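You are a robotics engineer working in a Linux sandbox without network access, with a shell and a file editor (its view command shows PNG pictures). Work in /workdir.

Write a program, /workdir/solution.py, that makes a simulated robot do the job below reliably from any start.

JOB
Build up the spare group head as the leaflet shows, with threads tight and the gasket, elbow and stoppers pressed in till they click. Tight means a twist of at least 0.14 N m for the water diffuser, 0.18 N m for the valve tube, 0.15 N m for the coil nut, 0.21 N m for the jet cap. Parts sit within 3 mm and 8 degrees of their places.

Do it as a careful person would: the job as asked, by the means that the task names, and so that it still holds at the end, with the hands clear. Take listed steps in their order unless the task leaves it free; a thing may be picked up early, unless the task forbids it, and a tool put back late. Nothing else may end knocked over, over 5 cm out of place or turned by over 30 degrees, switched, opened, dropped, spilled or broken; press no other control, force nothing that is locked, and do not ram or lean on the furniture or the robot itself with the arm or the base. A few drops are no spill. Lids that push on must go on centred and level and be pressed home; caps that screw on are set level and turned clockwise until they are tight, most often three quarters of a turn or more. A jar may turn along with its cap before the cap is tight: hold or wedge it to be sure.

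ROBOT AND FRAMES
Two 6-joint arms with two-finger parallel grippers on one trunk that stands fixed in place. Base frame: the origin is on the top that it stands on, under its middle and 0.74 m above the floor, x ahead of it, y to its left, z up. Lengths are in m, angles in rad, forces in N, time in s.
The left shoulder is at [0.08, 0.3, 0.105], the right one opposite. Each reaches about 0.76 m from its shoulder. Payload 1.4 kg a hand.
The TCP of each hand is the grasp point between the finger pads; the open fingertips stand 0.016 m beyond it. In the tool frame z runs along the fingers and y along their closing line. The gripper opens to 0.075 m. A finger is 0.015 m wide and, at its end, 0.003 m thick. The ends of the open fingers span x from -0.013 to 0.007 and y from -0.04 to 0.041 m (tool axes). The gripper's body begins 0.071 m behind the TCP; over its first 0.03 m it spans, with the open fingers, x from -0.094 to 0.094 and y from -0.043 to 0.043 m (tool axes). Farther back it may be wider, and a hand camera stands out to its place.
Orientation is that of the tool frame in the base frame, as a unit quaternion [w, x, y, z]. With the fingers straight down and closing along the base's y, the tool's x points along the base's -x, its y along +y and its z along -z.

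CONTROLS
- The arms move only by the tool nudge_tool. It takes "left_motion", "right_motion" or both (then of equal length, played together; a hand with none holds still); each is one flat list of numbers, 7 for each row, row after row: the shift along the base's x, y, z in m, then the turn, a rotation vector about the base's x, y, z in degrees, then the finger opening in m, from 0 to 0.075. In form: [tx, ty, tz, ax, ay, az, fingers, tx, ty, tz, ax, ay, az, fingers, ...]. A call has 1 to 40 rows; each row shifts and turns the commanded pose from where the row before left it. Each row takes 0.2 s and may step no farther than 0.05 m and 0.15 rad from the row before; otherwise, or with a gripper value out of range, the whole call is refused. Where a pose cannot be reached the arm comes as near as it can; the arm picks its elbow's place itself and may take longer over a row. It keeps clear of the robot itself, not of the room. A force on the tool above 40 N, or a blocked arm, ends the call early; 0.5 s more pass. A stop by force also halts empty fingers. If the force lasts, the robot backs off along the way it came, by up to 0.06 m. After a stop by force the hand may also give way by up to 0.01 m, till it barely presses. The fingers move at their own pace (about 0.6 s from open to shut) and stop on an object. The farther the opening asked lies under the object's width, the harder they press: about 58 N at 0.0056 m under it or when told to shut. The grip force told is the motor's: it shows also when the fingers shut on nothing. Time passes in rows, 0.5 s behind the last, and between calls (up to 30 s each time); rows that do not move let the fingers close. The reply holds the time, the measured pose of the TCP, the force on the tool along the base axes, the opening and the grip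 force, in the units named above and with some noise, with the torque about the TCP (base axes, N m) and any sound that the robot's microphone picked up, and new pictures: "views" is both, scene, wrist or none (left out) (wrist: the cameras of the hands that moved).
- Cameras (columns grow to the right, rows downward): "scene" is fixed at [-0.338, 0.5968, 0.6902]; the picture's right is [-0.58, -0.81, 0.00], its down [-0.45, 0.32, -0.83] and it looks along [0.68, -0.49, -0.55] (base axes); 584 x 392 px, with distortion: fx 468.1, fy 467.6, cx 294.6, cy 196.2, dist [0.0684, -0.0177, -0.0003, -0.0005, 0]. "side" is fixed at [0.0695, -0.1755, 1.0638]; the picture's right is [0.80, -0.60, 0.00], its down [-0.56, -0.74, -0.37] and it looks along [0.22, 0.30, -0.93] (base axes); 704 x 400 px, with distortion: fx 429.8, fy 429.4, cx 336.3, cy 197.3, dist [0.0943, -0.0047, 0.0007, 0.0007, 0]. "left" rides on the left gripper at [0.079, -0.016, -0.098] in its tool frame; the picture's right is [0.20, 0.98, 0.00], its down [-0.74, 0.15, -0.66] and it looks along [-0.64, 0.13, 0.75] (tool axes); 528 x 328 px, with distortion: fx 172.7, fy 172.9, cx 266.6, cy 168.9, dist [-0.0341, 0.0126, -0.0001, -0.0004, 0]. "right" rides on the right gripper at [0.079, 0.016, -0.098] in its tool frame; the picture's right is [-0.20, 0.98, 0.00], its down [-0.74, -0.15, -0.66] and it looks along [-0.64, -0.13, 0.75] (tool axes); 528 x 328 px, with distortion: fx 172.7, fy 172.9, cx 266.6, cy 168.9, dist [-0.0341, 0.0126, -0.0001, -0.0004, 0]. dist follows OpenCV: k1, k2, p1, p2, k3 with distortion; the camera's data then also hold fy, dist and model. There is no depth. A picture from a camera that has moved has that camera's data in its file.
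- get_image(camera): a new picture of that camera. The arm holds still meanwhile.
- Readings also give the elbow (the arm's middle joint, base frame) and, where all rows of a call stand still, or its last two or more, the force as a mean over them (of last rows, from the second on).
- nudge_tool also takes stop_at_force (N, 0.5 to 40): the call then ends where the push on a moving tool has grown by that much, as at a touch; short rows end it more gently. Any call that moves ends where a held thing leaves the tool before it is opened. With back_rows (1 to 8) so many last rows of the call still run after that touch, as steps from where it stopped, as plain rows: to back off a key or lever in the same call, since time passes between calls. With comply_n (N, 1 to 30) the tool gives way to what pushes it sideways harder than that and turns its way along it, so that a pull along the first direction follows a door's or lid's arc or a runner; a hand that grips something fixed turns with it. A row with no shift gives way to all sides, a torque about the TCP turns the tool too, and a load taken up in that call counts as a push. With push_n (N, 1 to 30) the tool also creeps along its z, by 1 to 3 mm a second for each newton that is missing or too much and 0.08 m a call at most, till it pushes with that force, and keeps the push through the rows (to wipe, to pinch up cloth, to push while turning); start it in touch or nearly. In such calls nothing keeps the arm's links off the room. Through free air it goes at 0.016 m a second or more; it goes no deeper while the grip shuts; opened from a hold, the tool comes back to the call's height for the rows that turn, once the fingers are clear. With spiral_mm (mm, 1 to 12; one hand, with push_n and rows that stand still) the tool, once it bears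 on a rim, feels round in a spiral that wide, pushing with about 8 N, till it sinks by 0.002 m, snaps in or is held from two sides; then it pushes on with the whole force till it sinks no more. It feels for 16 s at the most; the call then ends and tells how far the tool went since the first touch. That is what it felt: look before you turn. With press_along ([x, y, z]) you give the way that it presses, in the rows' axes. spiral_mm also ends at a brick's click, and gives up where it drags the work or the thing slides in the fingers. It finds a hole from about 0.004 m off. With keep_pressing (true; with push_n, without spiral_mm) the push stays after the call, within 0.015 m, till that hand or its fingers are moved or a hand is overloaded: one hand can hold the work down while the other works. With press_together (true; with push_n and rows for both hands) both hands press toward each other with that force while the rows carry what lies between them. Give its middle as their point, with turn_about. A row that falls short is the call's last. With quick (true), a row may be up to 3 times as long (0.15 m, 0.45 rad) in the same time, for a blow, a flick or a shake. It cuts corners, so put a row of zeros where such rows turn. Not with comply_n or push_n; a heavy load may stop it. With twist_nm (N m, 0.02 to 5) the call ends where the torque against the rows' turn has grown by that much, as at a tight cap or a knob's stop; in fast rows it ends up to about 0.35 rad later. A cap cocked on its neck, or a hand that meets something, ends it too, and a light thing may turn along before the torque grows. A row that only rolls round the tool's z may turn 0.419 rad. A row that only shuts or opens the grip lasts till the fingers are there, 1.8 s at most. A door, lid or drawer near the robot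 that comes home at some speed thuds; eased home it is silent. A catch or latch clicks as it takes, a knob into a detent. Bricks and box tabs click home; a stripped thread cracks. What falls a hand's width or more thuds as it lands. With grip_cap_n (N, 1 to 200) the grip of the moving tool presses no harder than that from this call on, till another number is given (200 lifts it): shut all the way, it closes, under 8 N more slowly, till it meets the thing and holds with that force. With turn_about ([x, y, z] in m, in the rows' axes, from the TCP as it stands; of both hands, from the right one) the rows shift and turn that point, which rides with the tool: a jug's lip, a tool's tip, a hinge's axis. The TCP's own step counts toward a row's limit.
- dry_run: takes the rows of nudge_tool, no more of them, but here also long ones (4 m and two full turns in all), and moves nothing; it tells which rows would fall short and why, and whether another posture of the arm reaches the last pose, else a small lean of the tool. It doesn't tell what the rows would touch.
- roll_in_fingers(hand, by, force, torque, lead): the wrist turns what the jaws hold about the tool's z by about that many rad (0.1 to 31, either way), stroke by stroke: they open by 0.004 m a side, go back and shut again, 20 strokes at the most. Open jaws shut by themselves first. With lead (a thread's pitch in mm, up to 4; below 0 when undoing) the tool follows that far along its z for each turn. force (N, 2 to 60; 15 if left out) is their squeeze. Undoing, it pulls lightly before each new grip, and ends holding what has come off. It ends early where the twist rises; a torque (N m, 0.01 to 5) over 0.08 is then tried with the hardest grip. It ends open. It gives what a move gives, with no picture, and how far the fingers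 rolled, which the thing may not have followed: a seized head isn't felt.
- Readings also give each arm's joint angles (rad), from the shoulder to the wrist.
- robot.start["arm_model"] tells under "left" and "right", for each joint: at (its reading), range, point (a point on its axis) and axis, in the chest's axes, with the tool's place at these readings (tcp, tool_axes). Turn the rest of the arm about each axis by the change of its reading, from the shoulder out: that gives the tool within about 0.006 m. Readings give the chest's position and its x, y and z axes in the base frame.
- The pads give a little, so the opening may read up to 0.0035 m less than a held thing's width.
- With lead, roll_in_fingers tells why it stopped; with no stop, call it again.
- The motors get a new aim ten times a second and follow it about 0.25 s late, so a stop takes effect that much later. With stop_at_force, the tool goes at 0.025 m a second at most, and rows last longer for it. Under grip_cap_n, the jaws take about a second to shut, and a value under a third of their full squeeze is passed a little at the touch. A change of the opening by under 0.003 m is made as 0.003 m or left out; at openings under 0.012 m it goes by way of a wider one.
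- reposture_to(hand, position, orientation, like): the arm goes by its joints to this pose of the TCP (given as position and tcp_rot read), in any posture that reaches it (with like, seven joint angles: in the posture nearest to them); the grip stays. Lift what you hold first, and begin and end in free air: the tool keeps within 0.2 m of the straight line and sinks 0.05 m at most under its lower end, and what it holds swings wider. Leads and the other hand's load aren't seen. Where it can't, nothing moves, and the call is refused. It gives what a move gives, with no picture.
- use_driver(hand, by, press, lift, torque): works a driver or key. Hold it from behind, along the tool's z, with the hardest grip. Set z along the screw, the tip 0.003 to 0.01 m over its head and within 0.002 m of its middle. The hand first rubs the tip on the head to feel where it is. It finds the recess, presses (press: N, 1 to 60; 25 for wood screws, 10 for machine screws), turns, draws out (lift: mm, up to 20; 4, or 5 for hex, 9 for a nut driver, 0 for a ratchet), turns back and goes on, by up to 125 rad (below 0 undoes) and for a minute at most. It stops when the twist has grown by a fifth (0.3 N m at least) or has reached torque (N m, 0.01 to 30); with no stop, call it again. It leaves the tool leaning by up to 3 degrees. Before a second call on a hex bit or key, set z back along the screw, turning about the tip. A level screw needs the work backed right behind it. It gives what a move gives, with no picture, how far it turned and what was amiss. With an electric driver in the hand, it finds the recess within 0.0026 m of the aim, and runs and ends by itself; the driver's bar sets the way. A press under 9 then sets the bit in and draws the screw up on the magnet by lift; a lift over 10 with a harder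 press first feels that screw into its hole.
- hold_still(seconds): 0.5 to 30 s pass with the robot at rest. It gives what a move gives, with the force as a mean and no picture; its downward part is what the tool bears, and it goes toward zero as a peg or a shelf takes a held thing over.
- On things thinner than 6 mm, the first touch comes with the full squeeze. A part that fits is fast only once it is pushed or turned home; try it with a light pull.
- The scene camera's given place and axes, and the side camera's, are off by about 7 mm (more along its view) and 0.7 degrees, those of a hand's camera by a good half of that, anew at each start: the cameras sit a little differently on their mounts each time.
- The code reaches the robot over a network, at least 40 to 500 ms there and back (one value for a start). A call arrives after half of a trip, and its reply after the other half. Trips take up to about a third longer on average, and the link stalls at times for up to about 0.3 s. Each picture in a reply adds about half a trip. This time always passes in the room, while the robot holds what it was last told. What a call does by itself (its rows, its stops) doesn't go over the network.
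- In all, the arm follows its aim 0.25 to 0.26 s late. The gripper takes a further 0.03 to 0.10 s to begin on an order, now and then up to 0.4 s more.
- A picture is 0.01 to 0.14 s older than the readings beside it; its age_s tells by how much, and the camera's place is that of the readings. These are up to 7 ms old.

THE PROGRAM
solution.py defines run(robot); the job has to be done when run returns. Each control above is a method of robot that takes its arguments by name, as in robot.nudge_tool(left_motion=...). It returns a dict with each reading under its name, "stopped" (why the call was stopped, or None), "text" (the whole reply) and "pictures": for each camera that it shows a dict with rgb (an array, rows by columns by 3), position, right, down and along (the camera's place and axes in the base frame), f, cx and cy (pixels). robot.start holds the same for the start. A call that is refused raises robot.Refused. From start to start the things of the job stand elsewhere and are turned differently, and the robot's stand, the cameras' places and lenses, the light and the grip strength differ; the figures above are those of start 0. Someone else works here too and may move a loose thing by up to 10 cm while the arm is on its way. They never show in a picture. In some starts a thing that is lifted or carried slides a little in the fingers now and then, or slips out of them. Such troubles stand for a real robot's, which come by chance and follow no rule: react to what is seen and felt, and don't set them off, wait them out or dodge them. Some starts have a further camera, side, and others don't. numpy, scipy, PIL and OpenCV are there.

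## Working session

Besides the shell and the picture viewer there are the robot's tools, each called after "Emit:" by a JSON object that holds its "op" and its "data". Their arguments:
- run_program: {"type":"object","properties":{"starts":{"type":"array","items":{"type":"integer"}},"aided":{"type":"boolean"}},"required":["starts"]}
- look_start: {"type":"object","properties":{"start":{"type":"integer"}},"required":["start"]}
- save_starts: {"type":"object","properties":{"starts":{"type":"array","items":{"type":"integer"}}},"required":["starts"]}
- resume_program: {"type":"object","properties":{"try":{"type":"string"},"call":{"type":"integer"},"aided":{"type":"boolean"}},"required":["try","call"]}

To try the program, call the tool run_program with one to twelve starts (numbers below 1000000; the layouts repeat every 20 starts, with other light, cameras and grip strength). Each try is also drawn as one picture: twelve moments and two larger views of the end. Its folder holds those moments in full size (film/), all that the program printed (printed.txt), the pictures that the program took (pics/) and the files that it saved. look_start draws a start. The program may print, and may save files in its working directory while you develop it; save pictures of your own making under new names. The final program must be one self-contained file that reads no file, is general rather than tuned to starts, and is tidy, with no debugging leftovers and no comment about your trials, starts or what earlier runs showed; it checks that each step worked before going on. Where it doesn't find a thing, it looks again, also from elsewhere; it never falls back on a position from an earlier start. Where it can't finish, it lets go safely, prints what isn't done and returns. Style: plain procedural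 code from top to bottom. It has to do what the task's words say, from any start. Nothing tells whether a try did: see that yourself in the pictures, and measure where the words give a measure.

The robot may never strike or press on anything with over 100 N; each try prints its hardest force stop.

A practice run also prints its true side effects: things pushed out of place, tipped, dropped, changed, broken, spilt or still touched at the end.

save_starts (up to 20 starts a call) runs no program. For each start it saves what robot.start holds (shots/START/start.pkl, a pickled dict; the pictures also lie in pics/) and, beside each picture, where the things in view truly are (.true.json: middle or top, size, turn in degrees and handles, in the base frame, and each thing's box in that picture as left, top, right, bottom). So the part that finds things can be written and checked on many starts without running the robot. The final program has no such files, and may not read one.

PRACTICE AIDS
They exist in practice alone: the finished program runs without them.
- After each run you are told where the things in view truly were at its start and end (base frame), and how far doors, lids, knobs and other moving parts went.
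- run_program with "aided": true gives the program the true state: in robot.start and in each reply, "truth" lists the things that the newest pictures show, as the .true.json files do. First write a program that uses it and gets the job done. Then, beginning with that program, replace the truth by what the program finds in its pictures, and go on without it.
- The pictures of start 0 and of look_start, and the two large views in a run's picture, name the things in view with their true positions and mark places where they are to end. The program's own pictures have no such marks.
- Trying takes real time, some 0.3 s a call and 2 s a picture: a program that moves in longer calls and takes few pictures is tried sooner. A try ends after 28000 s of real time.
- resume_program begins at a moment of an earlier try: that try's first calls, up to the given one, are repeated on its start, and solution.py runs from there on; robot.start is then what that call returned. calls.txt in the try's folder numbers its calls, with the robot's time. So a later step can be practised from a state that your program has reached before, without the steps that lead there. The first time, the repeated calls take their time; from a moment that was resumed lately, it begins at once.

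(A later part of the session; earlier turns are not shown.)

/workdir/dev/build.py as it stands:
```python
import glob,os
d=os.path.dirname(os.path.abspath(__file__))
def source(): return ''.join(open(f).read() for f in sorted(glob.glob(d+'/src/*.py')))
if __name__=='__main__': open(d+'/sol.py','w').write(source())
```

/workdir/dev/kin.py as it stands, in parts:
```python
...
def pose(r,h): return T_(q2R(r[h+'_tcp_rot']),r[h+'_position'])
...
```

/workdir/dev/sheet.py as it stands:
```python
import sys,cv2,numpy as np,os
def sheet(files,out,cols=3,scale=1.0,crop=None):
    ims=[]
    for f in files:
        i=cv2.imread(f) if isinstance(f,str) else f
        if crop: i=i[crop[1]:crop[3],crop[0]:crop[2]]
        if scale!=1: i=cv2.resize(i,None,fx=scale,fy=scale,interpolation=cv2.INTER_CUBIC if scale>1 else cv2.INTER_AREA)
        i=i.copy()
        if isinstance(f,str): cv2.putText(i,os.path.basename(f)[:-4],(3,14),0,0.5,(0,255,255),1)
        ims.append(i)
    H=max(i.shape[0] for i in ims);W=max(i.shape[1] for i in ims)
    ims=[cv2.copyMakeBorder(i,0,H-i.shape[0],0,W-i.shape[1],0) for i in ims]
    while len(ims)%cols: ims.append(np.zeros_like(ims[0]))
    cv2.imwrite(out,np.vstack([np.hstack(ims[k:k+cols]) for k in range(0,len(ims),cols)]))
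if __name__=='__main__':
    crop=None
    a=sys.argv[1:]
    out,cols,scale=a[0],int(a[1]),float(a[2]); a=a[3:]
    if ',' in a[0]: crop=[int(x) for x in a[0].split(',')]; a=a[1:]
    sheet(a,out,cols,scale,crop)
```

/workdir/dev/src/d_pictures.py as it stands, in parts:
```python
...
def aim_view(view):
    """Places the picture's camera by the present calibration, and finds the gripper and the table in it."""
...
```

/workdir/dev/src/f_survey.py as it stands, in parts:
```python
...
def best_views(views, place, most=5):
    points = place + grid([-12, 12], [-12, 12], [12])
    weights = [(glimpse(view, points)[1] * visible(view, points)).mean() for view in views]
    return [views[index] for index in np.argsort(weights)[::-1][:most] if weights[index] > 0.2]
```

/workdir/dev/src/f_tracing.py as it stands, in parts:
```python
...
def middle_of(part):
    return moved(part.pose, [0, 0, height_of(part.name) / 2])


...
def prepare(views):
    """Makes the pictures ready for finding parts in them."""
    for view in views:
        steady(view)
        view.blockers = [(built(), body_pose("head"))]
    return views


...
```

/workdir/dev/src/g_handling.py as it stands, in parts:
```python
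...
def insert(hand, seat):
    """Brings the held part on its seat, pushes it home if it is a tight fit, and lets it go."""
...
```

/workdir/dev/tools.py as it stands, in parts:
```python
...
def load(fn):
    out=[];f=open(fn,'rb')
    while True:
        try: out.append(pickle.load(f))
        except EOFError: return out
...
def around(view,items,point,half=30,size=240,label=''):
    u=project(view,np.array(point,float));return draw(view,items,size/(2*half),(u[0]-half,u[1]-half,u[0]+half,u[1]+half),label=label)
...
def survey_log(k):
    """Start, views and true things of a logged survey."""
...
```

```bash
cd /workdir/dev/src; cat h_job.py; cat ../tools.py; cat ../ed.py ../s.sh ../both.sh
```

```text
# ---------------------------------------------------------------- the job

def fetch(part):
    """Finds the part and takes it with a hand that can fit it, by way of the table if need be."""
    for _ in range(6):
        if part.pose is None:
            look_for(part)
        part.last = middle_of(part)
        plan = plan_carry(part, seats(part), approach_of(part.how) + 8)
        direct = plan.cost < 45
        if not direct:
            plan = plan_relay(part)
        note(" plan", job.robot.n, plan.hand.name, "cost %.1f lean %.0f" % (plan.cost, 180 - tilt_of(plan.hold)), "direct" if direct else plan.target[:3, 3])  #dev
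        if pick_up(plan.hand, part, plan.hold):
            if direct:
                return plan.hand, inv(body_pose("head")) @ plan.target
            put_down(plan.hand, plan.target)
    raise Trouble("the %s could not be fetched" % part.name)


def add_to_head(part):
    """Makes a fitted part a piece of the head's shape."""
    how = part.how
    for solid in SHAPES[part.name]:
        points = moved(how.seat, rim_points(solid))
        low, high = points.min(0), points.max(0)
        if how.keyed:
            job.added.append(box(low[0], high[0], low[1], high[1], low[2], high[2], "", solid.hole))
        else:
            edges = solid.edges.replace("b", "") if solid.corners is None else ""
            job.added.append(disc(solid.radius, low[2], high[2], edges, solid.hole, *how.seat[:2, 3]))
    job.parts = [other for other in job.parts if other is not part]


def back_off(hand, part):
    """Stops pushing, opens the fingers unless they hold the part, and lifts the hand."""
    for _ in range(3):
        try:
            move(hand, where(hand), pace=6, rest=4)
            if hand.held is not None and opening(hand) < part.how.width - 5:
                part.last, hand.held = where(hand)[:3, 3], None
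            if hand.held is None:
                play(hand, [], min(75, max(opening(hand), part.how.width) + 8), rest=3)
            now = where(hand)
            goals = [at(*now[:3, 3] + [0, 0, rise], yaw) @ frame(now[:3, :3], 0) for rise in (25, 12, 0) for yaw in (0, 8, -8)]
            return move(hand, goals[np.argmax(np.minimum(reach_margin(hand, goals), 0.5))], pace=10)
        except (Trouble, job.robot.Refused):
            continue


def recover(part):
    """Gets the hands clear after a step that went wrong, and notes whether the part has been lost."""
    for hand in job.hands:
        if not parked(hand) or hand.held is not None:
            back_off(hand, part)
    if part.misses > 1:
        part.misses, part.placed, part.pose = 0, False, None
    if job.head_lost:
        job.head_lost = False
        find_again("head")


def fit_part(part):
    """One step of the leaflet. After a mishap it goes on from wherever the part then is."""
    how, hand, seat, refused = part.how, None, None, 0
    for attempt in range(8):
        try:
            if attempt:
                recover(part)
            if hand is not None and hand.held is not None and (seat is None or refused > 1 or part.askew):
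                set_aside(hand)
            if part.placed and attempt and not part.clicked:
                inspect(part, [])
            if not part.placed:
                if hand is None or hand.held is None:
                    hand, seat, refused = None, None, 0
                    hand, seat = fetch(part)
                refused += 1
                insert(hand, seat)
                if not how.torque and how.press is None:
                    inspect(part, [look(hand, raised(where(hand), 30), pace=10)])
            if how.torque:
                hand = screw(part)
            elif how.press is not None and not part.clicked:
                hand = press(part)
            return add_to_head(part)
        except (Trouble, job.robot.Refused) as trouble:
            note("TROUBLE", job.robot.n, trouble, true_local(part.name))  #dev
            hand = next((one for one in job.hands if one.held is not None), hand)
            reason = trouble
    for hand in job.hands:
        back_off(hand, part)
    raise Trouble(reason)


def start_job(robot):
    job.robot, job.reply, job.clicks, job.added, job.head_lost = robot, dict(robot.start), 0, [], False
    start_calibration()
    job.hands = [new_hand("left", 0), new_hand("right", 1)]
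    job.parts = [SimpleNamespace(name=how.name, how=how, pose=None, last=MIDDLE, seen_closely=False, handled=False,
                                 deeper=0, askew=False, placed=False, turned=0, misses=0, clicked=False)
                 for how in LEAFLET]


def finish():
    """Puts down what a hand still holds and takes both hands away from the work."""
    for hand in job.hands:
        if hand.held is not None:
            set_aside(hand)
    for hand in job.hands:
        if not parked(hand):
            travel(hand, parking(hand))


def run(robot):
    start_job(robot)
    try:
        survey()
        for part in list(job.parts):
            STEP(part)  #dev
            fit_part(part)
            DONE(part)  #dev
        print("The group head is built up.")
    except (Trouble, robot.Refused) as trouble:
        print("Stopped because %s. Not fitted: %s." % (trouble, ", ".join(part.name for part in job.parts)))
    try:
        finish()
    except (Trouble, robot.Refused) as trouble:
        print("The hands could not be put away: %s." % trouble)
import sys,os,pickle,json,glob,copy
sys.path.insert(0,'/workdir/dev')
import build
for _f in sorted(glob.glob('/workdir/dev/src/*.py')): exec(compile(open(_f).read(),_f,'exec'),globals())
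from sheet import sheet
np.set_printoptions(precision=2,suppress=True,linewidth=170)
def load(fn):
    out=[];f=open(fn,'rb')
    while True:
        try: out.append(pickle.load(f))
        except EOFError: return out
def offline(start):
    start_job(SimpleNamespace(start=start));del job.robot;job.left,job.right=job.hands
def view_of(r,h):
    job.reply={**job.reply,**r};return new_view(getattr(job,h),r)
def draw(view,items,scale=3,crop=None,rot=True,label=''):
    im=np.clip(view.image[...,::-1],0,255).astype('u1');x0=y0=0
    if crop is not None:
        x0,y0,x1,y1=[int(v) for v in crop];x0,y0=int(np.clip(x0,-300,528)),int(np.clip(y0,-300,328));x1,y1=x0+int(crop[2]-crop[0]),y0+int(crop[3]-crop[1])
        im=cv2.copyMakeBorder(im,400,400,400,400,0)[y0+400:y1+400,x0+400:x1+400]
    im=cv2.resize(im,None,fx=scale,fy=scale,interpolation=cv2.INTER_CUBIC)
    for k,it in enumerate(items):
        if isinstance(it,tuple):
            uv=project(view,moved(it[1],outline(view,it[0],it[1],2.5)[:,:3]));uv=uv[nearest(view.free,uv)]
        else: uv=it
        for u in uv:
            if np.abs(u).max()<2500: cv2.circle(im,tuple((((u-[x0,y0]+.5)*scale-.5)*16).astype(int)),12,[(255,0,255),(0,0,255),(0,255,255),(255,255,0)][k%4],-1,cv2.LINE_AA,4)
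    if rot: im=cv2.rotate(im,cv2.ROTATE_180)
    if label: cv2.putText(im,label,(2,12),0,.45,(0,255,255),1)
    return im
def around(view,items,point,half=30,size=240,label=''):
    u=project(view,np.array(point,float));return draw(view,items,size/(2*half),(u[0]-half,u[1]-half,u[0]+half,u[1]+half),label=label)
class Logged:
    """Passes calls to the robot and keeps them in log.pkl."""
    def __init__(s,robot,first=0): s.r=robot;s.n=first;s.Refused=robot.Refused;s.start=robot.start;s.put('start',{},robot.start)
    def put(s,name,kw,r):
        r={**r,'pictures':{k:v for k,v in r.get('pictures',{}).items() if name!='start' or k in('left','right')}}
        with open('log.pkl','ab') as f: pickle.dump((s.n,name,kw,r),f)
    def __getattr__(s,name):
        def call(**kw):
            snap(s.n);r=getattr(s.r,name)(**kw);s.n+=1;s.put(name,kw,r)
            t=extra_text(r);job.truths=(getattr(job,'truths',[])+[r['truth']])[-1:] if r.get('truth') else getattr(job,'truths',[])
            if t: note(f'  #{s.n} {name}:',t)
            return r
        return call
def extra_text(r): return ' | '.join(l for l in r['text'].split('\n') if not l.startswith(('clock','left_','right_','chest','left joints','right joints','truth','stops so far')))
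def note(*a):
    if not hasattr(job,'robot'): return print(*a)
    with open('notes.txt','a') as f: print(*a,file=f)
def checkpoint(name):
    d={k:v for k,v in vars(job).items() if k not in('robot','views')};d['reply']={k:v for k,v in job.reply.items() if k!='pictures'}
    pickle.dump((job.robot.n,d),open(f'cp_{name}.pkl','wb'));note('CHECKPOINT',name,'call',job.robot.n)
def restore(robot,path):
    n,d=pickle.load(open('/workdir/runs/'+path,'rb'));vars(job).update(d);job.robot=Logged(robot,n);job.reply={**job.reply,**robot.start}
def truth(name,r=None):
    t=(r or job.reply).get('truth');t=t.get('things',t) if isinstance(t,dict) else t
    return [x for x in t or [] if x['name']==name]
def show(hand,tag=''):
    W=where(hand);e=untwist(read_pose(hand)@inv(hand.aim))[3:]
    note(f'#{job.robot.n}',tag,hand.name[0],W[:3,3].round(1),'lag',(read_pose(hand)[:3,3]-hand.aim[:3,3]).round(1),np.degrees(e).round(1),'F',force(hand),'M',job.reply[hand.name+'_wrist_torque'],'w',round(opening(hand),1),job.reply[hand.name+'_grasp_force'])
def save(im,name): cv2.imwrite(name+'.png',im)
DBG=[]
def DEBUG(view,part,found,tag):
    t=truth(part.name);P=found.pose;c=moved(P,[0,0,max(s.high for s in SHAPES[part.name])/2])
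    if t: t=min(t,key=lambda t:norm(1000*np.array(t['centre'])-c))
    note(f'  {tag} m{found.match:.2f} n{found.count:.0f}',*(['err',(c-1000*np.array(t['centre'])).round(1),'yaw %.0f tilt %.1f/%d'%(wrap(yaw_of(P)-t['yaw']),tilt_of(P),t['tilt'])] if t else []))
    half=max(s.radius for s in SHAPES[part.name])*1.5+18
    DBG.append(around(view,[(SHAPES[part.name],P)],c,half,260,f'{job.robot.n} {tag} {found.match:.2f}'))
def true_local(name,r=None):
    H=truth('spare group head',r) or [job.true_head];job.true_head=H=H[0];H=at(1000*H['centre'][0],1000*H['centre'][1],0,H['yaw'])
    return ' '.join('<%.1f %.1f z%d-%d y%d t%d>'%(*moved(inv(H),1000*np.array(t['centre']))[:2],*np.round(1000*np.array(t['foot_top_z'])),round(wrap(t['yaw']-yaw_of(H))),t['tilt']) for t in truth(name,r))
def true_parts(things):
    out=[]
    for t in things:
        if t['name'] in SHAPES:
            P=at(1000*t['centre'][0],1000*t['centre'][1],1000*t['foot_top_z'][0],t['yaw'])
            P=P@at(y={'solenoid coil':5,'drain elbow':-6.5}.get(t['name'],0));out.append(SimpleNamespace(name=t['name'],pose=P))
    return out
def part_named(name,k=0): return [p for p in job.parts if p.name==name][k]

def snap(n):
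    d={k:v for k,v in vars(job).items() if k not in('robot','views','heights','ground','bare','truths')};d['reply']={k:v for k,v in job.reply.items() if k!='pictures'}
    with open('snaps.pkl','ab') as f: pickle.dump((n,d),f)
    if hasattr(job,'bare') and not os.path.exists('ground.pkl'): pickle.dump((job.ground,job.bare),open('ground.pkl','wb'))
def survey_log(k):
    """Start, views and true things of a logged survey."""
    log=load((glob.glob('/workdir/runs/03[12]_start%d/log.pkl'%k))[0]);start=log[0][3];offline(start);views=[];T={}
    for n,nm,kw,r in log:
        job.reply={**job.reply,**r}
        for h in('left','right'):
            if h in r['pictures']: views.append(new_view(getattr(job,h),r))
        t=r.get('truth') or [];t=t.get('things',t) if isinstance(t,dict) else t
        for x in t: T[x['name'],tuple(np.round(x['centre'],2))]=x
    return views,list(T.values())
def VERBOSE(*a): pass
def true_head(T):
    H=[t for t in T if t['name']=='spare group head'][0];return at(1000*H['centre'][0],1000*H['centre'][1],0,H['yaw'])
def calibrated(k):
    views,T=survey_log(k);job.state,job.doubt,job.left.tint,job.right.tint=pickle.load(open(f'/tmp/cal/{k}.pkl','rb'))
    for v in views: aim_view(v)
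    return views,T
def local_truth(views,T):
    """True parts, moved into the estimated world by a shift per tray that fits best."""
    parts=true_parts(T);G=body_pose('head')@inv(true_head(T))
    for side in(1,-1):
        own=[p for p in parts if side*(p.pose[1,3]-body_pose('head')[1,3])>0];sh=grid(span(20,1.5),span(20,1.5));tot=0
        for p in own:
            p.pose=G@p.pose
            if p.name in('water diffuser','valve seal','blue gasket','coil nut','coil washer','copper ring'):
                tot=tot+scores(best_views(views,p.pose[:3,3]),SHAPES[p.name],p.pose,[at(*s)@p.pose for s in sh],4)[0]
        for p in own: p.pose=at(*sh[tot.argmax()])@p.pose
    return parts

def FOUND(part,found):
    if hasattr(job,'robot'): note('  found',part.name,middle_of(part).round(),'tilt %.0f merit %.2f'%(tilt_of(part.pose),found.merit))
def OBSERVED(view,body,found,change,chi):
    note('   obs',body,'m%.2f n%d'%(found.match,found.count),np.r_[change[:3],np.degrees(change[3:])].round(1),'chi %.0f'%chi)
import time,traceback
def STEP(p): job.current=p;note('STEP',p.name,job.robot.n,'clock',job.reply['clock'],time.strftime('%H:%M:%S'))
def DONE(p): note('DONE',p.name,true_local(p.name));flush(8,p.name)
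def flush(cols=8,name='end'):
    snap(job.robot.n)
    if DBG: sheet(DBG,'dbg_%03d_%s.png'%(job.robot.n,name.replace(' ','_')),min(cols,len(DBG)))
    DBG.clear()
def my_start(): return int(os.getcwd().split('start')[-1])
def dev_run(robot):
    try: run(Logged(robot))
    except Exception: note('FAILED',traceback.format_exc()[-1200:]);raise
    finally: flush();note('END',job.robot.n,job.reply['clock'],[p.name for p in job.parts])
def resume(robot,run,n):
    """State just before call n+1 of that run (e.g. '034_start3')."""
    run='/workdir/runs/'+run;d=dict(load(run+'/snaps.pkl'))[n];vars(job).update(d)
    job.ground,job.bare=pickle.load(open(run+'/ground.pkl','rb'));job.left,job.right=job.hands
    for p in job.parts: p.how=min([h for h in LEAFLET if h.name==p.name],key=lambda h:abs(h.seat[1,3]-p.how.seat[1,3]))
    for p in job.parts: p.askew=getattr(p,'askew',False);p.misses=getattr(p,'misses',0)
    for s in job.added: s.frame=getattr(s,'frame',None)
    for h in job.hands: h.aim,h.width=vars(h).pop('last_aim',h.aim),vars(h).pop('last_width',h.width)
    if robot: job.robot=Logged(robot,n);job.reply={**job.reply,**robot.start}
def dev_resume(robot,run,n,count=99):
    resume(robot,run,n)
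    try:
        for p in list(job.parts)[:count]: STEP(p);fit_part(p);DONE(p)
        finish()
    except Exception: note('FAILED',traceback.format_exc()[-1200:])
    finally: flush();note('END',job.robot.n,job.reply['clock'],[p.name for p in job.parts])
_LOGS={}
def view_at(run,n,hand=None):
    """The picture of call n with the job's state just after it."""
    d='/workdir/runs/'+run
    if run not in _LOGS: _LOGS.clear();_LOGS[run]=({e[0]:e[3] for e in load(d+'/log.pkl')},dict(load(d+'/snaps.pkl')))
    log,snaps=_LOGS[run];vars(job).update(snaps[n]);job.left,job.right=job.hands;job.reply={**job.reply,**log[n]}
    for s in job.added: s.frame=getattr(s,'frame',None)
    return new_view(getattr(job,hand or list(log[n]['pictures'])[0]),log[n])
def sub(p,*pairs):
    p='/workdir/dev/src/'+p;s=open(p).read()
    for a,b in zip(pairs[::2],pairs[1::2]):
        assert s.count(a)==1,(p,a,s.count(a));s=s.replace(a,b)
    open(p,'w').write(s)
def func(p,name,text):
    """Replaces a top-level function."""
    import re
    p='/workdir/dev/src/'+p;s=open(p).read();m=re.search(r'^def %s\(.*?(?=\n\n\n|\n*\Z)'%name,s,re.S|re.M);assert m,name
    open(p,'w').write(s[:m.start()]+text.strip('\n')+s[m.end():])
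#!/bin/bash
# short notes of runs: dev/s.sh 033 [starts]
r=$1; shift; cd /workdir/runs
for d in $(if [ $# = 0 ]; then ls -d ${r}_*; else for k in "$@"; do echo ${r}_start$k; done; fi); do echo "== $d"; grep -E "^(STEP|TROUBLE|FAILED|DONE|  tight after| plan|[A-Za-z.]*(Error|Trouble|Refused))|heard|left the tool" $d/notes.txt | cut -c1-${W:-150}; done
#!/bin/bash
export OMP_NUM_THREADS=1; cd /workdir; python dev/$1 0 1 2 3 4 5 6 7 8 9 > /tmp/o1 2>&1 & python dev/$1 10 11 12 13 14 15 16 17 18 19 > /tmp/o2 2>&1; wait; cat /tmp/o1 /tmp/o2
```

```bash
cd /workdir; awk '/^STEP drain elbow/,0' runs/038_start3/notes.txt | grep -v "obs " | cut -c1-190 | head -120
```

```text
STEP drain elbow 615 clock 1015.1 13:55:39
 plan 615 left cost 21.8 lean 30 direct
  pick m0.32 n87 err [-17.2  -1.4   0.6] yaw 0 tilt 0.1/0
  gripped 625 15.4 57.8 [-0.   0.2  0.5]
  low m0.27 n52 err [-16.5  -1.4   1. ] yaw -7 tilt 0.0/0
  held [0.5 0. ]:0.21 m0.21 n52 err [-15.6  -1.1   0.8] yaw -7 tilt 1.0/1
  held [ 1. -0.]:0.24 m0.23 n52 err [-2.4  7.1  0.5] yaw -7 tilt 0.5/1
  held [ 0.5 -0. ]:0.27 m0.26 n52 err [-3.4  6.8 -0.1] yaw -7 tilt 0.3/1
  over 633 <7.4 6.5 z122-144 y7 t1>
  low 634 [ 1.1 -1.  13.2] lag 1.2 [0.1 0.6 0.4] <6.2 7.1 z120-141 y8 t1>
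  low 635 [ 0.9 -0.3 10.4] lag 2.4 [ 0.2 -0.3  0.4] <6.2 7.1 z117-138 y8 t1>
  low 636 [0.1 0.2 4.5] lag 0.5 [ 0.4 -0.9  1. ] <7.4 6.5 z111-132 y7 t1>
  low 637 [-0.1 -0.2  4.3] lag 4.3 [ 0.6 -0.3  3.9] <7.4 6.5 z111-132 y7 t1>
  low 638 [-0.6 -0.9  4.3] lag 8.3 [0.8 0.4 5.9] <7.1 7.4 z111-132 y8 t0>
  held up 638 [-0.6 -0.9  1.3] lag 8.3 <7.1 7.4 z111-132 y8 t0>
  push 639 [-0.5 -0.4  0.9] [-0.6  1.6  6.4] <7.1 7.4 z111-132 y8 t0>
  push 640 [-0.5  0.   0.6] [0.1 1.6 8.8] <7.1 7.4 z111-132 y8 t0>
  push 641 [-0.6 -0.1  0.3] [-1.2  3.  11.6] <7.1 7.4 z111-132 y8 t0>
  push 642 [-0.7 -0.3 -0.2] [ 0.3  4.  15.1] <7.1 7.4 z111-132 y8 t0>
  push 643 [-0.6 -0.1 -0.6] [-1.3  3.6 15.6] <7.1 7.4 z111-132 y8 t0>
  push 644 [-0.4  0.2 -0.9] [-0.3  5.5 19.3] <7.1 7.4 z111-132 y8 t1>
  #645 nudge_tool: heard: snap
  push 645 [-0.9  0.6 -2.2] [ 0.   6.2 21. ] <7.4 6.5 z110-131 y8 t1>
  open 647 <7.4 6.5 z110-131 y8 t0>
DONE drain elbow <7.4 6.5 z110-131 y8 t0>
STEP red stopper 647 clock 1064.1 13:57:24
 plan 647 right cost 0.0 lean 0 direct
  pick m0.61 n52 err [-8.8 -2.8  0.9] yaw -177 tilt 0.0/0
  gripped 653 15.9 58.6 [-0.4 -0.1 -0.4]
  low m0.35 n32 err [-8.8 -3.1  0.9] yaw -177 tilt 0.1/0
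  held [0. 0.]:0.38 m0.38 n32 err [-8.3 -3.1  0.7] yaw -177 tilt 0.4/0
  held [0.5 0. ]:0.24 m0.21 n32 err [-7.6  0.4  1.6] yaw -177 tilt 0.3/1
  held [ 0. -2.]:0.30 m0.26 n32 err [-7.6  0.3  2.2] yaw -177 tilt 0.3/0
  over 661 <108.6 31.1 z47-67 y107 t1>
  low 662 [-0.   0.4 10.8] lag 1.8 [0.1 0.9 0.2] <108.6 31.1 z44-64 y107 t1>
  low 663 [-0.2  0.8  7.7] lag 2.7 [-0.6 -0.2  0. ] <109.6 31.4 z41-61 y107 t1>
  low 664 [0.1 0.2 4.8] lag 3.8 [0.2 0.8 3.6] <109.6 31.4 z38-58 y107 t0>
  low 665 [-0.6  0.6  5. ] lag 8.0 [0.4 0.3 4.3] <109.6 31.4 z38-58 y107 t1>
  held up 665 [-0.6  0.6  2. ] lag 8.0 <109.6 31.4 z38-58 y107 t1>
  push 666 [-0.5 -0.   1.5] [ 0.7 -0.9  7.3] <109.6 31.4 z38-58 y107 t0>
  push 667 [ 0.4 -0.4  1.4] [ 0.  -0.6  8.6] <109.6 31.4 z38-58 y107 t0>
  #668 nudge_tool: heard: snap
  push 668 [ 0.2 -0.1  0.1] [ 0.9  0.8 10.3] <109.6 31.4 z37-57 y107 t0>
  open 670 <109.6 31.4 z37-57 y108 t0>
DONE red stopper <109.6 31.4 z37-57 y108 t0>
STEP red stopper 670 clock 1099.6 13:58:25
 plan 670 right cost 0.0 lean 0 direct
  pick m0.54 n52 err [ 122.8 -436.   -38.2] yaw 89 tilt 0.0/0
  gripped 680 9.0 58.7 [ 0.9 -0.2  2.2]
TROUBLE 680 the fingers missed the red stopper <109.6 31.4 z37-57 y108 t0>
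 plan 683 right cost 0.0 lean 0 direct
  pick m0.51 n50 err [ 126.1 -438.8  -38.4] yaw 89 tilt 0.0/0
  gripped 693 16.1 58.6 [-0.5  0.3 -0.8]
  low m0.41 n33 err [ 126.7 -438.8  -38.4] yaw 89 tilt 0.1/0
  held [0. 0.]:0.45 m0.45 n33 err [ 126.  -438.6   -8.5] yaw 89 tilt 0.1/0
  held [0.5 0. ]:0.29 m0.27 n33 err [11.7 61.2 23.3] yaw -168 tilt 0.3/0
  held [-0.5 -0. ]:0.36 m0.35 n33 err [10.8 62.2 10.5] yaw -168 tilt 0.5/0
  over 701 <109.6 31.4 z37-57 y108 t0>
  low 702 [ 0.3 -0.3  9.2] lag 0.2 [-0.6  1.6  1. ] <109.6 31.4 z37-57 y108 t0>
  low 703 [-1.6 -0.1  8.6] lag 3.6 [0.  0.3 3. ] <109.6 31.4 z37-57 y108 t0>
  low 704 [-0.  -0.3  8.7] lag 7.7 [-0.7  0.4  4.3] <109.6 31.4 z37-57 y108 t0>
  held up 704 [-0.  -0.3  5.7] lag 7.7 <109.6 31.4 z37-57 y108 t0>
  held up 705 [-0.3 -0.3  5.8] lag 7.8 <109.6 31.4 z37-57 y108 t0>
  held up 706 [-0.4 -0.1  5.7] lag 7.7 <109.6 31.4 z37-57 y108 t0>
  held up 707 [ 0.3 -0.3  5.7] lag 7.8 <109.6 31.4 z37-57 y108 t0>
  held up 708 [ 0.8 -0.2  5.5] lag 7.6 <109.6 31.4 z37-57 y108 t0>
  held up 709 [1.3 0.1 5.5] lag 7.6 <109.6 31.4 z37-57 y108 t0>
  held up 710 [2.6 0.1 5.7] lag 7.8 <109.6 31.4 z37-57 y108 t0>
  held up 711 [1.  2.  5.6] lag 7.8 <109.6 31.4 z37-57 y108 t0>
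TROUBLE 712 the red stopper does not go on <109.6 31.4 z37-57 y108 t0>
  held [0.5 0. ]:0.29 m0.28 n33 err [10.8 62.4 23.9] yaw -168 tilt 0.1/0
  held [-0.5 -0. ]:0.34 m0.33 n33 err [11.1 62.  11.5] yaw -168 tilt 0.1/0
  over 718 <109.6 31.4 z37-57 y108 t0>
  low 719 [-0.4  0.6 10. ] lag 1.0 [-0.1  0.4  0.8] <109.6 31.4 z37-57 y108 t0>
  low 720 [-0.6  0.8  9.1] lag 4.1 [1.1 1.9 3.4] <109.6 31.4 z37-57 y108 t0>
  low 721 [0.1 0.4 8.4] lag 7.4 [0.3 0.2 4.2] <109.6 31.4 z37-57 y108 t0>
  held up 721 [0.1 0.4 5.4] lag 7.4 <109.6 31.4 z37-57 y108 t0>
  held up 722 [-0.   0.4  5.5] lag 7.5 <109.6 31.4 z37-57 y108 t0>
  held up 723 [0.3 0.5 5.5] lag 7.5 <109.6 31.4 z37-57 y108 t0>
  held up 724 [0.6 0.4 5.7] lag 7.7 <109.6 31.4 z37-57 y108 t0>
  held up 725 [ 0.9 -0.1  5.7] lag 7.7 <109.6 31.4 z37-57 y108 t0>
  held up 726 [ 2.1 -0.5  5.6] lag 7.6 <109.6 31.4 z37-57 y108 t0>
  held up 727 [ 2.  -0.7  5.6] lag 7.6 <109.6 31.4 z37-57 y108 t0>
  held up 728 [ 3.4 -3.1  5.6] lag 7.6 <109.6 31.4 z37-57 y108 t0>
TROUBLE 729 the red stopper does not go on <109.6 31.4 z37-57 y108 t0>
  held [0. 0.]:0.44 m0.44 n33 err [ 48.3 104.7  -4.1] yaw 125 tilt 0.6/0
  low 734 [-0.1  0.4 13.6] lag 0.6 [-0.8 -0.1 -0.2] <109.6 31.4 z37-57 y108 t0>
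  low 735 [-0.7 -0.3  9.1] lag 0.0 [-0.6  0.4  0.6] <109.6 31.4 z37-57 y108 t0>
  low 736 [0.2 0.2 4.9] lag -0.1 [-0.5  0.   0.1] <109.6 31.4 z37-57 y108 t0>
  low 737 [0.2 0.5 3.7] lag 2.7 [0.9 1.4 1.3] <109.6 31.4 z37-57 y108 t0>
  low 738 [-0.7  0.6  3.5] lag 6.2 [-0.2  0.3  2.9] <109.6 31.4 z37-57 y108 t0>
  open 740 <109.6 31.4 z37-57 y108 t0>
 plan 741 left cost 0.2 lean 0 direct
  pick m0.49 n50 err [ 44.8 107.8 -36.8] yaw 125 tilt 0.0/0
  gripped 752 9.0 58.2 [ 0.6 -1.2  1. ]
TROUBLE 752 the fingers missed the red stopper <109.6 31.4 z37-57 y108 t0>
 plan 755 left cost 0.2 lean 0 direct
  pick m0.46 n50 err [ 44.6 105.7 -36.8] yaw 125 tilt 0.0/0
  gripped 762 8.7 58.0 [ 0.5 -1.4  1.4]
TROUBLE 762 the fingers missed the red stopper <109.6 31.4 z37-57 y108 t0>
 plan 765 left cost 0.2 lean 0 direct
  pick m0.46 n50 err [ 44.4 104.3 -37. ] yaw 125 tilt 0.0/0
  gripped 774 8.7 58.7 [ 0.2 -0.5  0.8]
TROUBLE 774 the fingers missed the red stopper <109.6 31.4 z37-57 y108 t0>
 plan 777 left cost 0.4 lean 0 direct
  pick m0.46 n50 err [ 45.5 102.3 -37. ] yaw 125 tilt 0.0/0
  gripped 787 9.0 58.2 [ 0.7 -1.4  0.9]
TROUBLE 787 the fingers missed the red stopper <109.6 31.4 z37-57 y108 t0>
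 plan 790 right cost 0.4 lean 0 direct
  pick m0.45 n51 err [ 45.8  98.  -36.8] yaw 125 tilt 0.0/0
  gripped 800 8.7 58.2 [0.5 0.5 0.5]
TROUBLE 800 the fingers missed the red stopper <109.6 31.4 z37-57 y108 t0>
FAILED arms.py", line 103, in where
    return true_pose(hand, read_pose(hand), read_angles(hand))
  File "/workdir/dev/src/c_arms.py", line 98, in true_pose
    bent = chain(hand, angles + errors[:6])[0] @ inv(chain(hand, angles)[0])
           ~~~~~^^^^^^^^^^^^^^^^^^^^^^^^^^^
  File "/workdir/dev/src/c_arms.py", line 59, in chain
    return pose @ hand.home, np.c_[np.cross(pivots, axes), axes].T
                                   ~~~~~~~~^^^^^^^^^^^^^^
```

```bash
cd /workdir; ls runs/038_start3; cat dev/t35.py; cat dev/lg.py
```

```text
calls.txt
dbg_088_water_diffuser.png
dbg_115_shower_cup.png
dbg_152_blue_gasket.png
dbg_179_flow_jet.png
dbg_203_jet_strainer.png
dbg_233_copper_ring.png
dbg_322_jet_cap.png
dbg_354_valve_seal.png
dbg_386_valve_plunger.png
dbg_456_valve_tube.png
dbg_493_solenoid_coil.png
dbg_525_coil_washer.png
dbg_615_coil_nut.png
dbg_647_drain_elbow.png
dbg_670_red_stopper.png
dbg_806_end.png
film
film.png
ground.pkl
log.pkl
notes.txt
pics
printed.txt
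snaps.pkl
solution.py
from tools import *
import re
run='/workdir/runs/'+sys.argv[1];txt=open(run+'/notes.txt').read()
g=lambda n:int(re.search(r'STEP %s (\d+)'%n,txt)[1])
last=None
for n,nm,kw,r in load(run+'/log.pkl'):
    if g('solenoid coil')-18<=n<=g('solenoid coil') or g('drain elbow')-19<=n<=g('drain elbow')+1 or n in(g('coil washer'),g('coil nut')):
        h='left' if 'left_motion' in kw else 'right';m=np.reshape(kw[h+'_motion'],(-1,7))
        y=lambda x:' '.join('%d'%t['yaw'] for t in truth(x,r)) or '-'
        q=Rotation.from_quat(np.roll(r[h+'_tcp_rot'],-1)).as_matrix()
        print(n,'%.1f'%r['clock'],h[0],'cmd %.0f'%m[:,5].sum(),'hand %.1f'%yaw_of(q),'Mz',r[h+'_wrist_torque'][2],'F',r[h+'_wrist_force'],'w %.1f'%(1000*r[h+'_width']),'tube',y('valve tube'),'coil',y('solenoid coil'),'washer',y('coil washer'),'nut',y('coil nut'),'seal',y('valve seal'))
import sys; sys.path.insert(0,'/workdir/dev')
from tools import *
run=glob.glob('/workdir/runs/'+sys.argv[1]+'*')[0] if '_' not in sys.argv[1] else '/workdir/runs/%03d_start%s'%(int(sys.argv[1].split('_')[0]),sys.argv[1].split('_')[1])
h=sys.argv[2];a,b=int(sys.argv[3]),int(sys.argv[4]);names=sys.argv[5:]
offline(pickle.load(open('/workdir/shots/0/start.pkl','rb')));last=None
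for n,nm,kw,r in load(run+'/log.pkl'):
    job.reply={**job.reply,**r}
    if truth('spare group head'): job.true_head=truth('spare group head')[0]
    if a<=n<=b:
        t=' '.join(true_local(x) for x in names)
        if os.environ.get('CH'):
            if t!=last: print(n,t)
            last=t;continue
        m=np.reshape(kw.get(h+'_motion',np.zeros(7)),(-1,7))
        print(n,'%.1f'%r['clock'],len(m),(1000*m[:,:3].sum(0)).round(1),'w%.0f'%(1000*m[-1,6]),'->',(1000*np.array(r[h+'_position'])).round(1),np.array(r[h+'_wrist_force']),'%.1f'%(1000*r[h+'_width']),*([np.degrees(read_angles(getattr(job,h))).round()] if os.environ.get('J') else []),t,extra_text(r)[:200])
```

View /workdir/runs/038_start3/dbg_806_end.png

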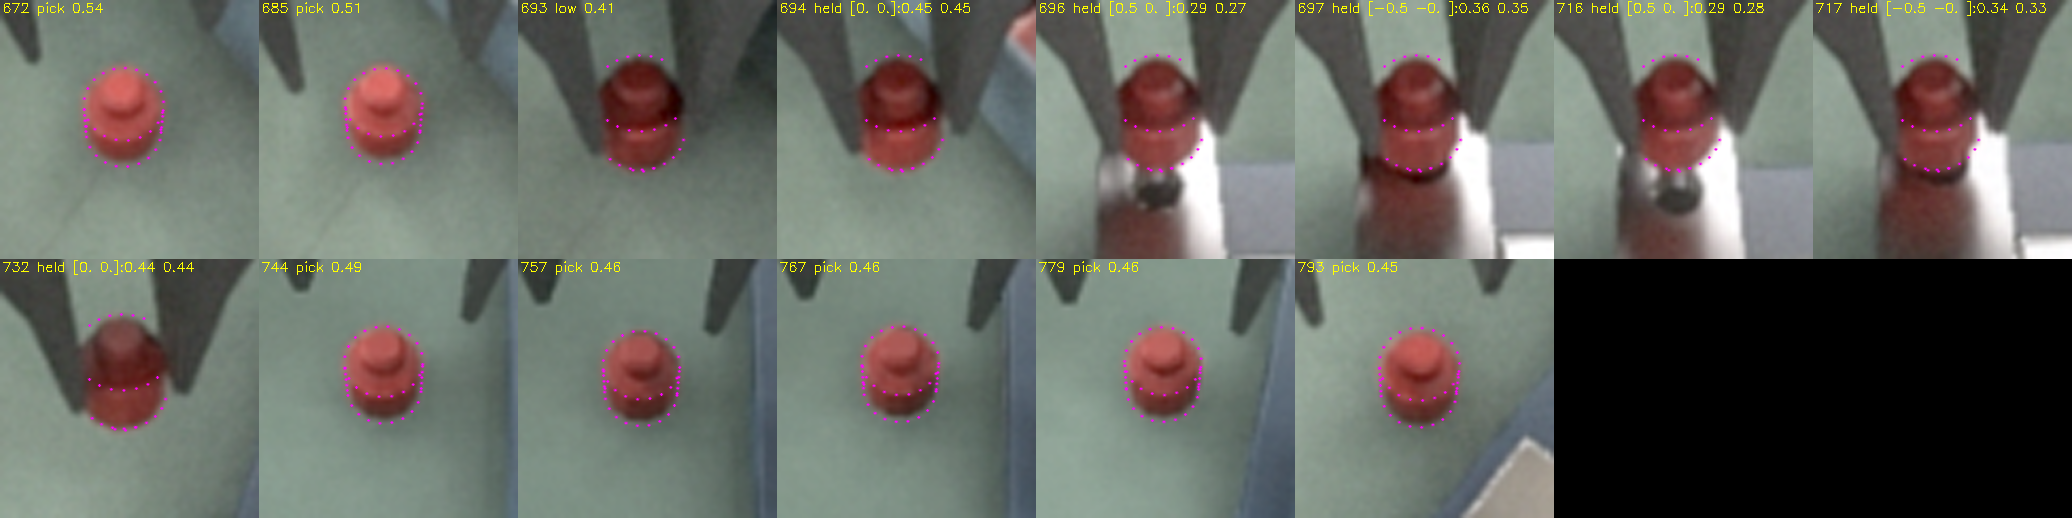

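View /workdir/runs/038_start3/dbg_647_drain_elbow.png

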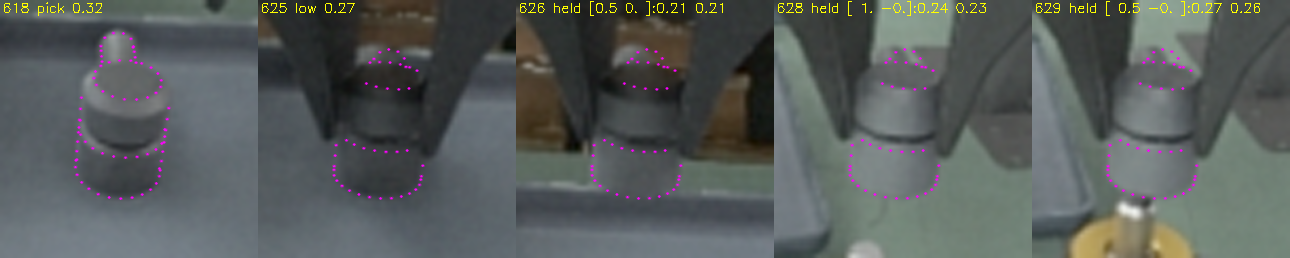

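```bash
cd /workdir; cat > /tmp/a.py <<'E'
import sys;sys.path.insert(0,'/workdir/dev')
from tools import *
for k in range(20):
    T={}
    for f in glob.glob('/workdir/shots/%d/**/*.true.json'%k,recursive=True):
        t=json.load(open(f));t=t.get('things',t) if isinstance(t,dict) else t
        for x in t: T[x['name'],tuple(np.round(x['centre'],2))]=x
    print(k,len([1 for n,c in T if n in SHAPES]),[(n,x['tilt'],np.round(x['centre'],3).tolist(),x['foot_top_z']) for (n,c),x in T.items() if n in SHAPES and (x['tilt']>3 or 'stopper' in n)])
E
python /tmp/a.py; grep -n "found red" runs/038_start3/notes.txt; ls shots/3 shots/3/pics
```

```text
0 15 [('red stopper', 0, [0.272, -0.241, 0.016], [0.006, 0.026])]
1 15 [('red stopper', 0, [0.233, -0.315, 0.016], [0.006, 0.026])]
2 15 [('red stopper', 0, [0.238, -0.254, 0.016], [0.006, 0.026])]
3 15 [('red stopper', 0, [0.249, -0.335, 0.016], [0.006, 0.026])]
4 15 [('red stopper', 0, [0.312, -0.224, 0.016], [0.006, 0.026])]
5 15 [('red stopper', 0, [0.304, -0.336, 0.016], [0.006, 0.026])]
6 15 [('red stopper', 0, [0.308, -0.436, 0.01], [0.0, 0.02])]
7 15 [('red stopper', 0, [0.259, -0.241, 0.016], [0.006, 0.026])]
8 15 [('red stopper', 0, [0.274, -0.271, 0.01], [0.0, 0.02])]
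9 15 [('red stopper', 0, [0.235, -0.224, 0.016], [0.006, 0.026])]
10 15 [('red stopper', 0, [0.285, -0.398, 0.01], [0.0, 0.02])]
11 15 [('red stopper', 0, [0.266, -0.179, 0.016], [0.006, 0.026])]
12 15 [('red stopper', 0, [0.353, -0.296, 0.01], [0.0, 0.02])]
13 15 [('red stopper', 0, [0.287, -0.345, 0.016], [0.006, 0.026])]
14 15 [('red stopper', 0, [0.368, -0.347, 0.016], [0.006, 0.026])]
15 15 [('red stopper', 0, [0.347, -0.39, 0.01], [0.0, 0.02])]
16 15 [('flow jet', 90, [0.362, -0.385, 0.006], [-0.003, 0.014]), ('red stopper', 0, [0.263, -0.39, 0.01], [0.0, 0.02])]
17 15 [('red stopper', 0, [0.281, -0.49, 0.01], [0.0, 0.02])]
18 15 [('red stopper', 0, [0.244, -0.246, 0.016], [0.006, 0.026])]
19 15 [('flow jet', 90, [0.232, -0.277, 0.012], [0.003, 0.02]), ('red stopper', 0, [0.327, -0.294, 0.016], [0.006, 0.026])]
5:  found red stopper [ 240. -338.   17.] tilt 0 merit 0.97
8:  found red stopper [ 252. -416.    9.] tilt 0 merit 0.87
shots/3:
pics
start.pkl

shots/3/pics:
000_left.json
000_left.png
000_left.true.json
000_right.json
000_right.png
000_right.true.json
000_scene.json
000_scene.png
000_scene.true.json
000_side.json
000_side.png
000_side.true.json
```

```bash
cd /workdir; cat dev/t29.py; cat dev/t30.py; ls /tmp/cal 2>/dev/null | head -30; ls runs | tr '\n' ' '; df -h /workdir | tail -1
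```

```text
# offline: survey from logs, detection errors and plan feasibility
import sys; sys.path.insert(0,'/workdir/dev')
import tools
from tools import *
import time
for k in map(int,sys.argv[1:]):
    views,T=survey_log(k);t0=time.process_time()
    for h in job.hands:
        own=[v for v in views if v.hand is h];calibrate_mount(h,own[1:6])
        for v in own: aim_view(v)
        learn_tint(h,own[1:])
    for v in views: aim_view(v)
    find_bodies(views,BODIES,1000);map_ground(views);prepare(views)
    M={};tools.FOUND=lambda p,f:M.__setitem__(id(p),f.merit)
    for names in BY_SIZE: find_parts(views,[p for p in job.parts if p.name in names])
    t1=time.process_time();TP=local_truth(views,T);out=[]
    pickle.dump({k:v for k,v in vars(job).items() if k!='reply'},open(f'/tmp/cal/j{k}.pkl','wb'))
    for p in job.parts:
        if p.pose is None: out.append(p.name+' NONE');continue
        tp=min([q for q in TP if q.name==p.name],key=lambda q:norm(q.pose[:2,3]-p.pose[:2,3]));d=norm(middle_of(p)[:2]-tp.pose[:2,3])
        y=abs(wrap(yaw_of(p.pose)-yaw_of(tp.pose),period_of(p.name) or 1))
        if (d>5 or y>8 or M[id(p)]<.5 or lies(p)) and p.name!='red stopper': out.append('%s m%.2f d%.0f y%.0f t%.0f'%(p.name,M[id(p)],d,y,tilt_of(p.pose)))
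    print(k,'t%.0f'%(t1-t0),out,flush=True);out=[]
    for p in list(job.parts):
        s=p.name.split()[1][:4]+':'
        if p.pose is not None:
            pl=plan_carry(p,seats(p),approach_of(p.how)+8)
            if pl.cost<45: s+='%s%.0f/%.0f'%(pl.hand.name[0],pl.cost,180-tilt_of(pl.hold))
            else:
                try: pl=plan_relay(p);s+='RELAY%s%s'%(pl.hand.name[0],pl.target[:2,3].round())
                except Trouble: s+='NONE'
        if p.how.torque:
            p.pose=body_pose('head')@p.how.seat;s+='(%d)'%max(sweep(h,p,p.how.width+12).stroke for h in job.hands)
        out.append(s);add_to_head(p)
    print('   t%.0f'%(time.process_time()-t1),*out,flush=True)
# zoomed raw pictures: t30.py 034_start2 hand n1 n2 ...
import sys; sys.path.insert(0,'/workdir/dev')
from tools import *
L={n:r for n,_,kw,r in load('/workdir/runs/'+sys.argv[1]+'/log.pkl')};h=sys.argv[2];ims=[]
ns=[n for n in L if int(sys.argv[3])<=n<=int(sys.argv[4]) and h in L[n]['pictures']];print(ns)
for n in ns:
    im=L[n]['pictures'][h]['rgb'][::-1,::-1,::-1];im=(255*(im/255)**.7).astype('u1')
    cx,cy=(264-(1 if h=='left' else -1)*0),int(os.environ.get('CY',150));r=int(os.environ.get('R',45))
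    c=cv2.resize(im[cy-r:cy+r,cx-r:cx+r],(400,400),interpolation=cv2.INTER_CUBIC);cv2.putText(c,str(n),(2,14),0,.5,(0,255,255),1);ims.append(c)
sheet(ims,'/tmp/z.png',min(4,len(ims)))
0.pkl
1.pkl
10.pkl
11.pkl
12.pkl
13.pkl
14.pkl
15.pkl
16.pkl
17.pkl
18.pkl
19.pkl
2.pkl
3.pkl
4.pkl
5.pkl
6.pkl
7.pkl
8.pkl
9.pkl
f0.pkl
f1.pkl
f10.pkl
f11.pkl
f12.pkl
f13.pkl
f14.pkl
f15.pkl
f16.pkl
f17.pkl
002_start0 003_start0 004_start0 005_start0 006_start0 007_start0 008_start0 009_start0 010_start0 011_start0 012_start0 013_start0 014_start0 015_start0 016_start0 017_start0 018_start0 019_start0 020_start0 021_start0 022_start0 023_start0 024_start0 025_start0 026_start0 027_start0 028_start0 029_start0 030_start0 031_start1 031_start10 031_start2 031_start3 031_start4 031_start5 031_start6 031_start7 031_start8 031_start9 032_start0 032_start11 032_start12 032_start13 032_start14 032_start15 032_start16 032_start17 032_start18 032_start19 033_start20 033_start21 033_start22 033_start23 033_start24 033_start25 033_start26 033_start27 033_start28 034_start0 034_start1 034_start2 034_start3 034_start4 034_start5 035_start0 035_start1 035_start2 035_start5 036_start1 037_start0 037_start1 037_start3 037_start4 038_start0 038_start3 038_start4 038_start7 038_start8 038_start9 /dev/vda        252G  5.8G   76G   8% /
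```

```bash
cd /workdir; ls /tmp/cal | grep -c '^j'; cat >> dev/tools.py <<'E'
def surveyed(k):
    """The survey's views and job state of layout k, as t29 left them."""
    views,T=survey_log(k);d=pickle.load(open(f'/tmp/cal/j{k}.pkl','rb'));hands=job.hands
    for h,g in zip(hands,d['hands']): h.tint=g.tint
    for key in('state','doubt','ground','bare'): setattr(job,key,d[key])
    for p,q in zip(job.parts,d['parts']): p.pose=q.pose
    for v in views: aim_view(v)
    return prepare(views),T
E
cat > dev/t36.py <<'E'
# crops of found parts in all layouts
import sys; sys.path.insert(0,'/workdir/dev')
from tools import *
ims=[]
for k in range(20):
    views,T=surveyed(k)
    for p in job.parts:
        if p.name in sys.argv[1:] and p.pose is not None:
            v=best_views(views,p.pose[:3,3])[0];ims.append(around(v,[],middle_of(p),20,160,'%d z%.0f'%(k,p.pose[2,3])))
sheet(ims,'/tmp/z.png',10)
E
time python dev/t36.py "red stopper"
```

```text
20
real	0m12.215s
user	0m11.916s
sys	0m0.379s
```

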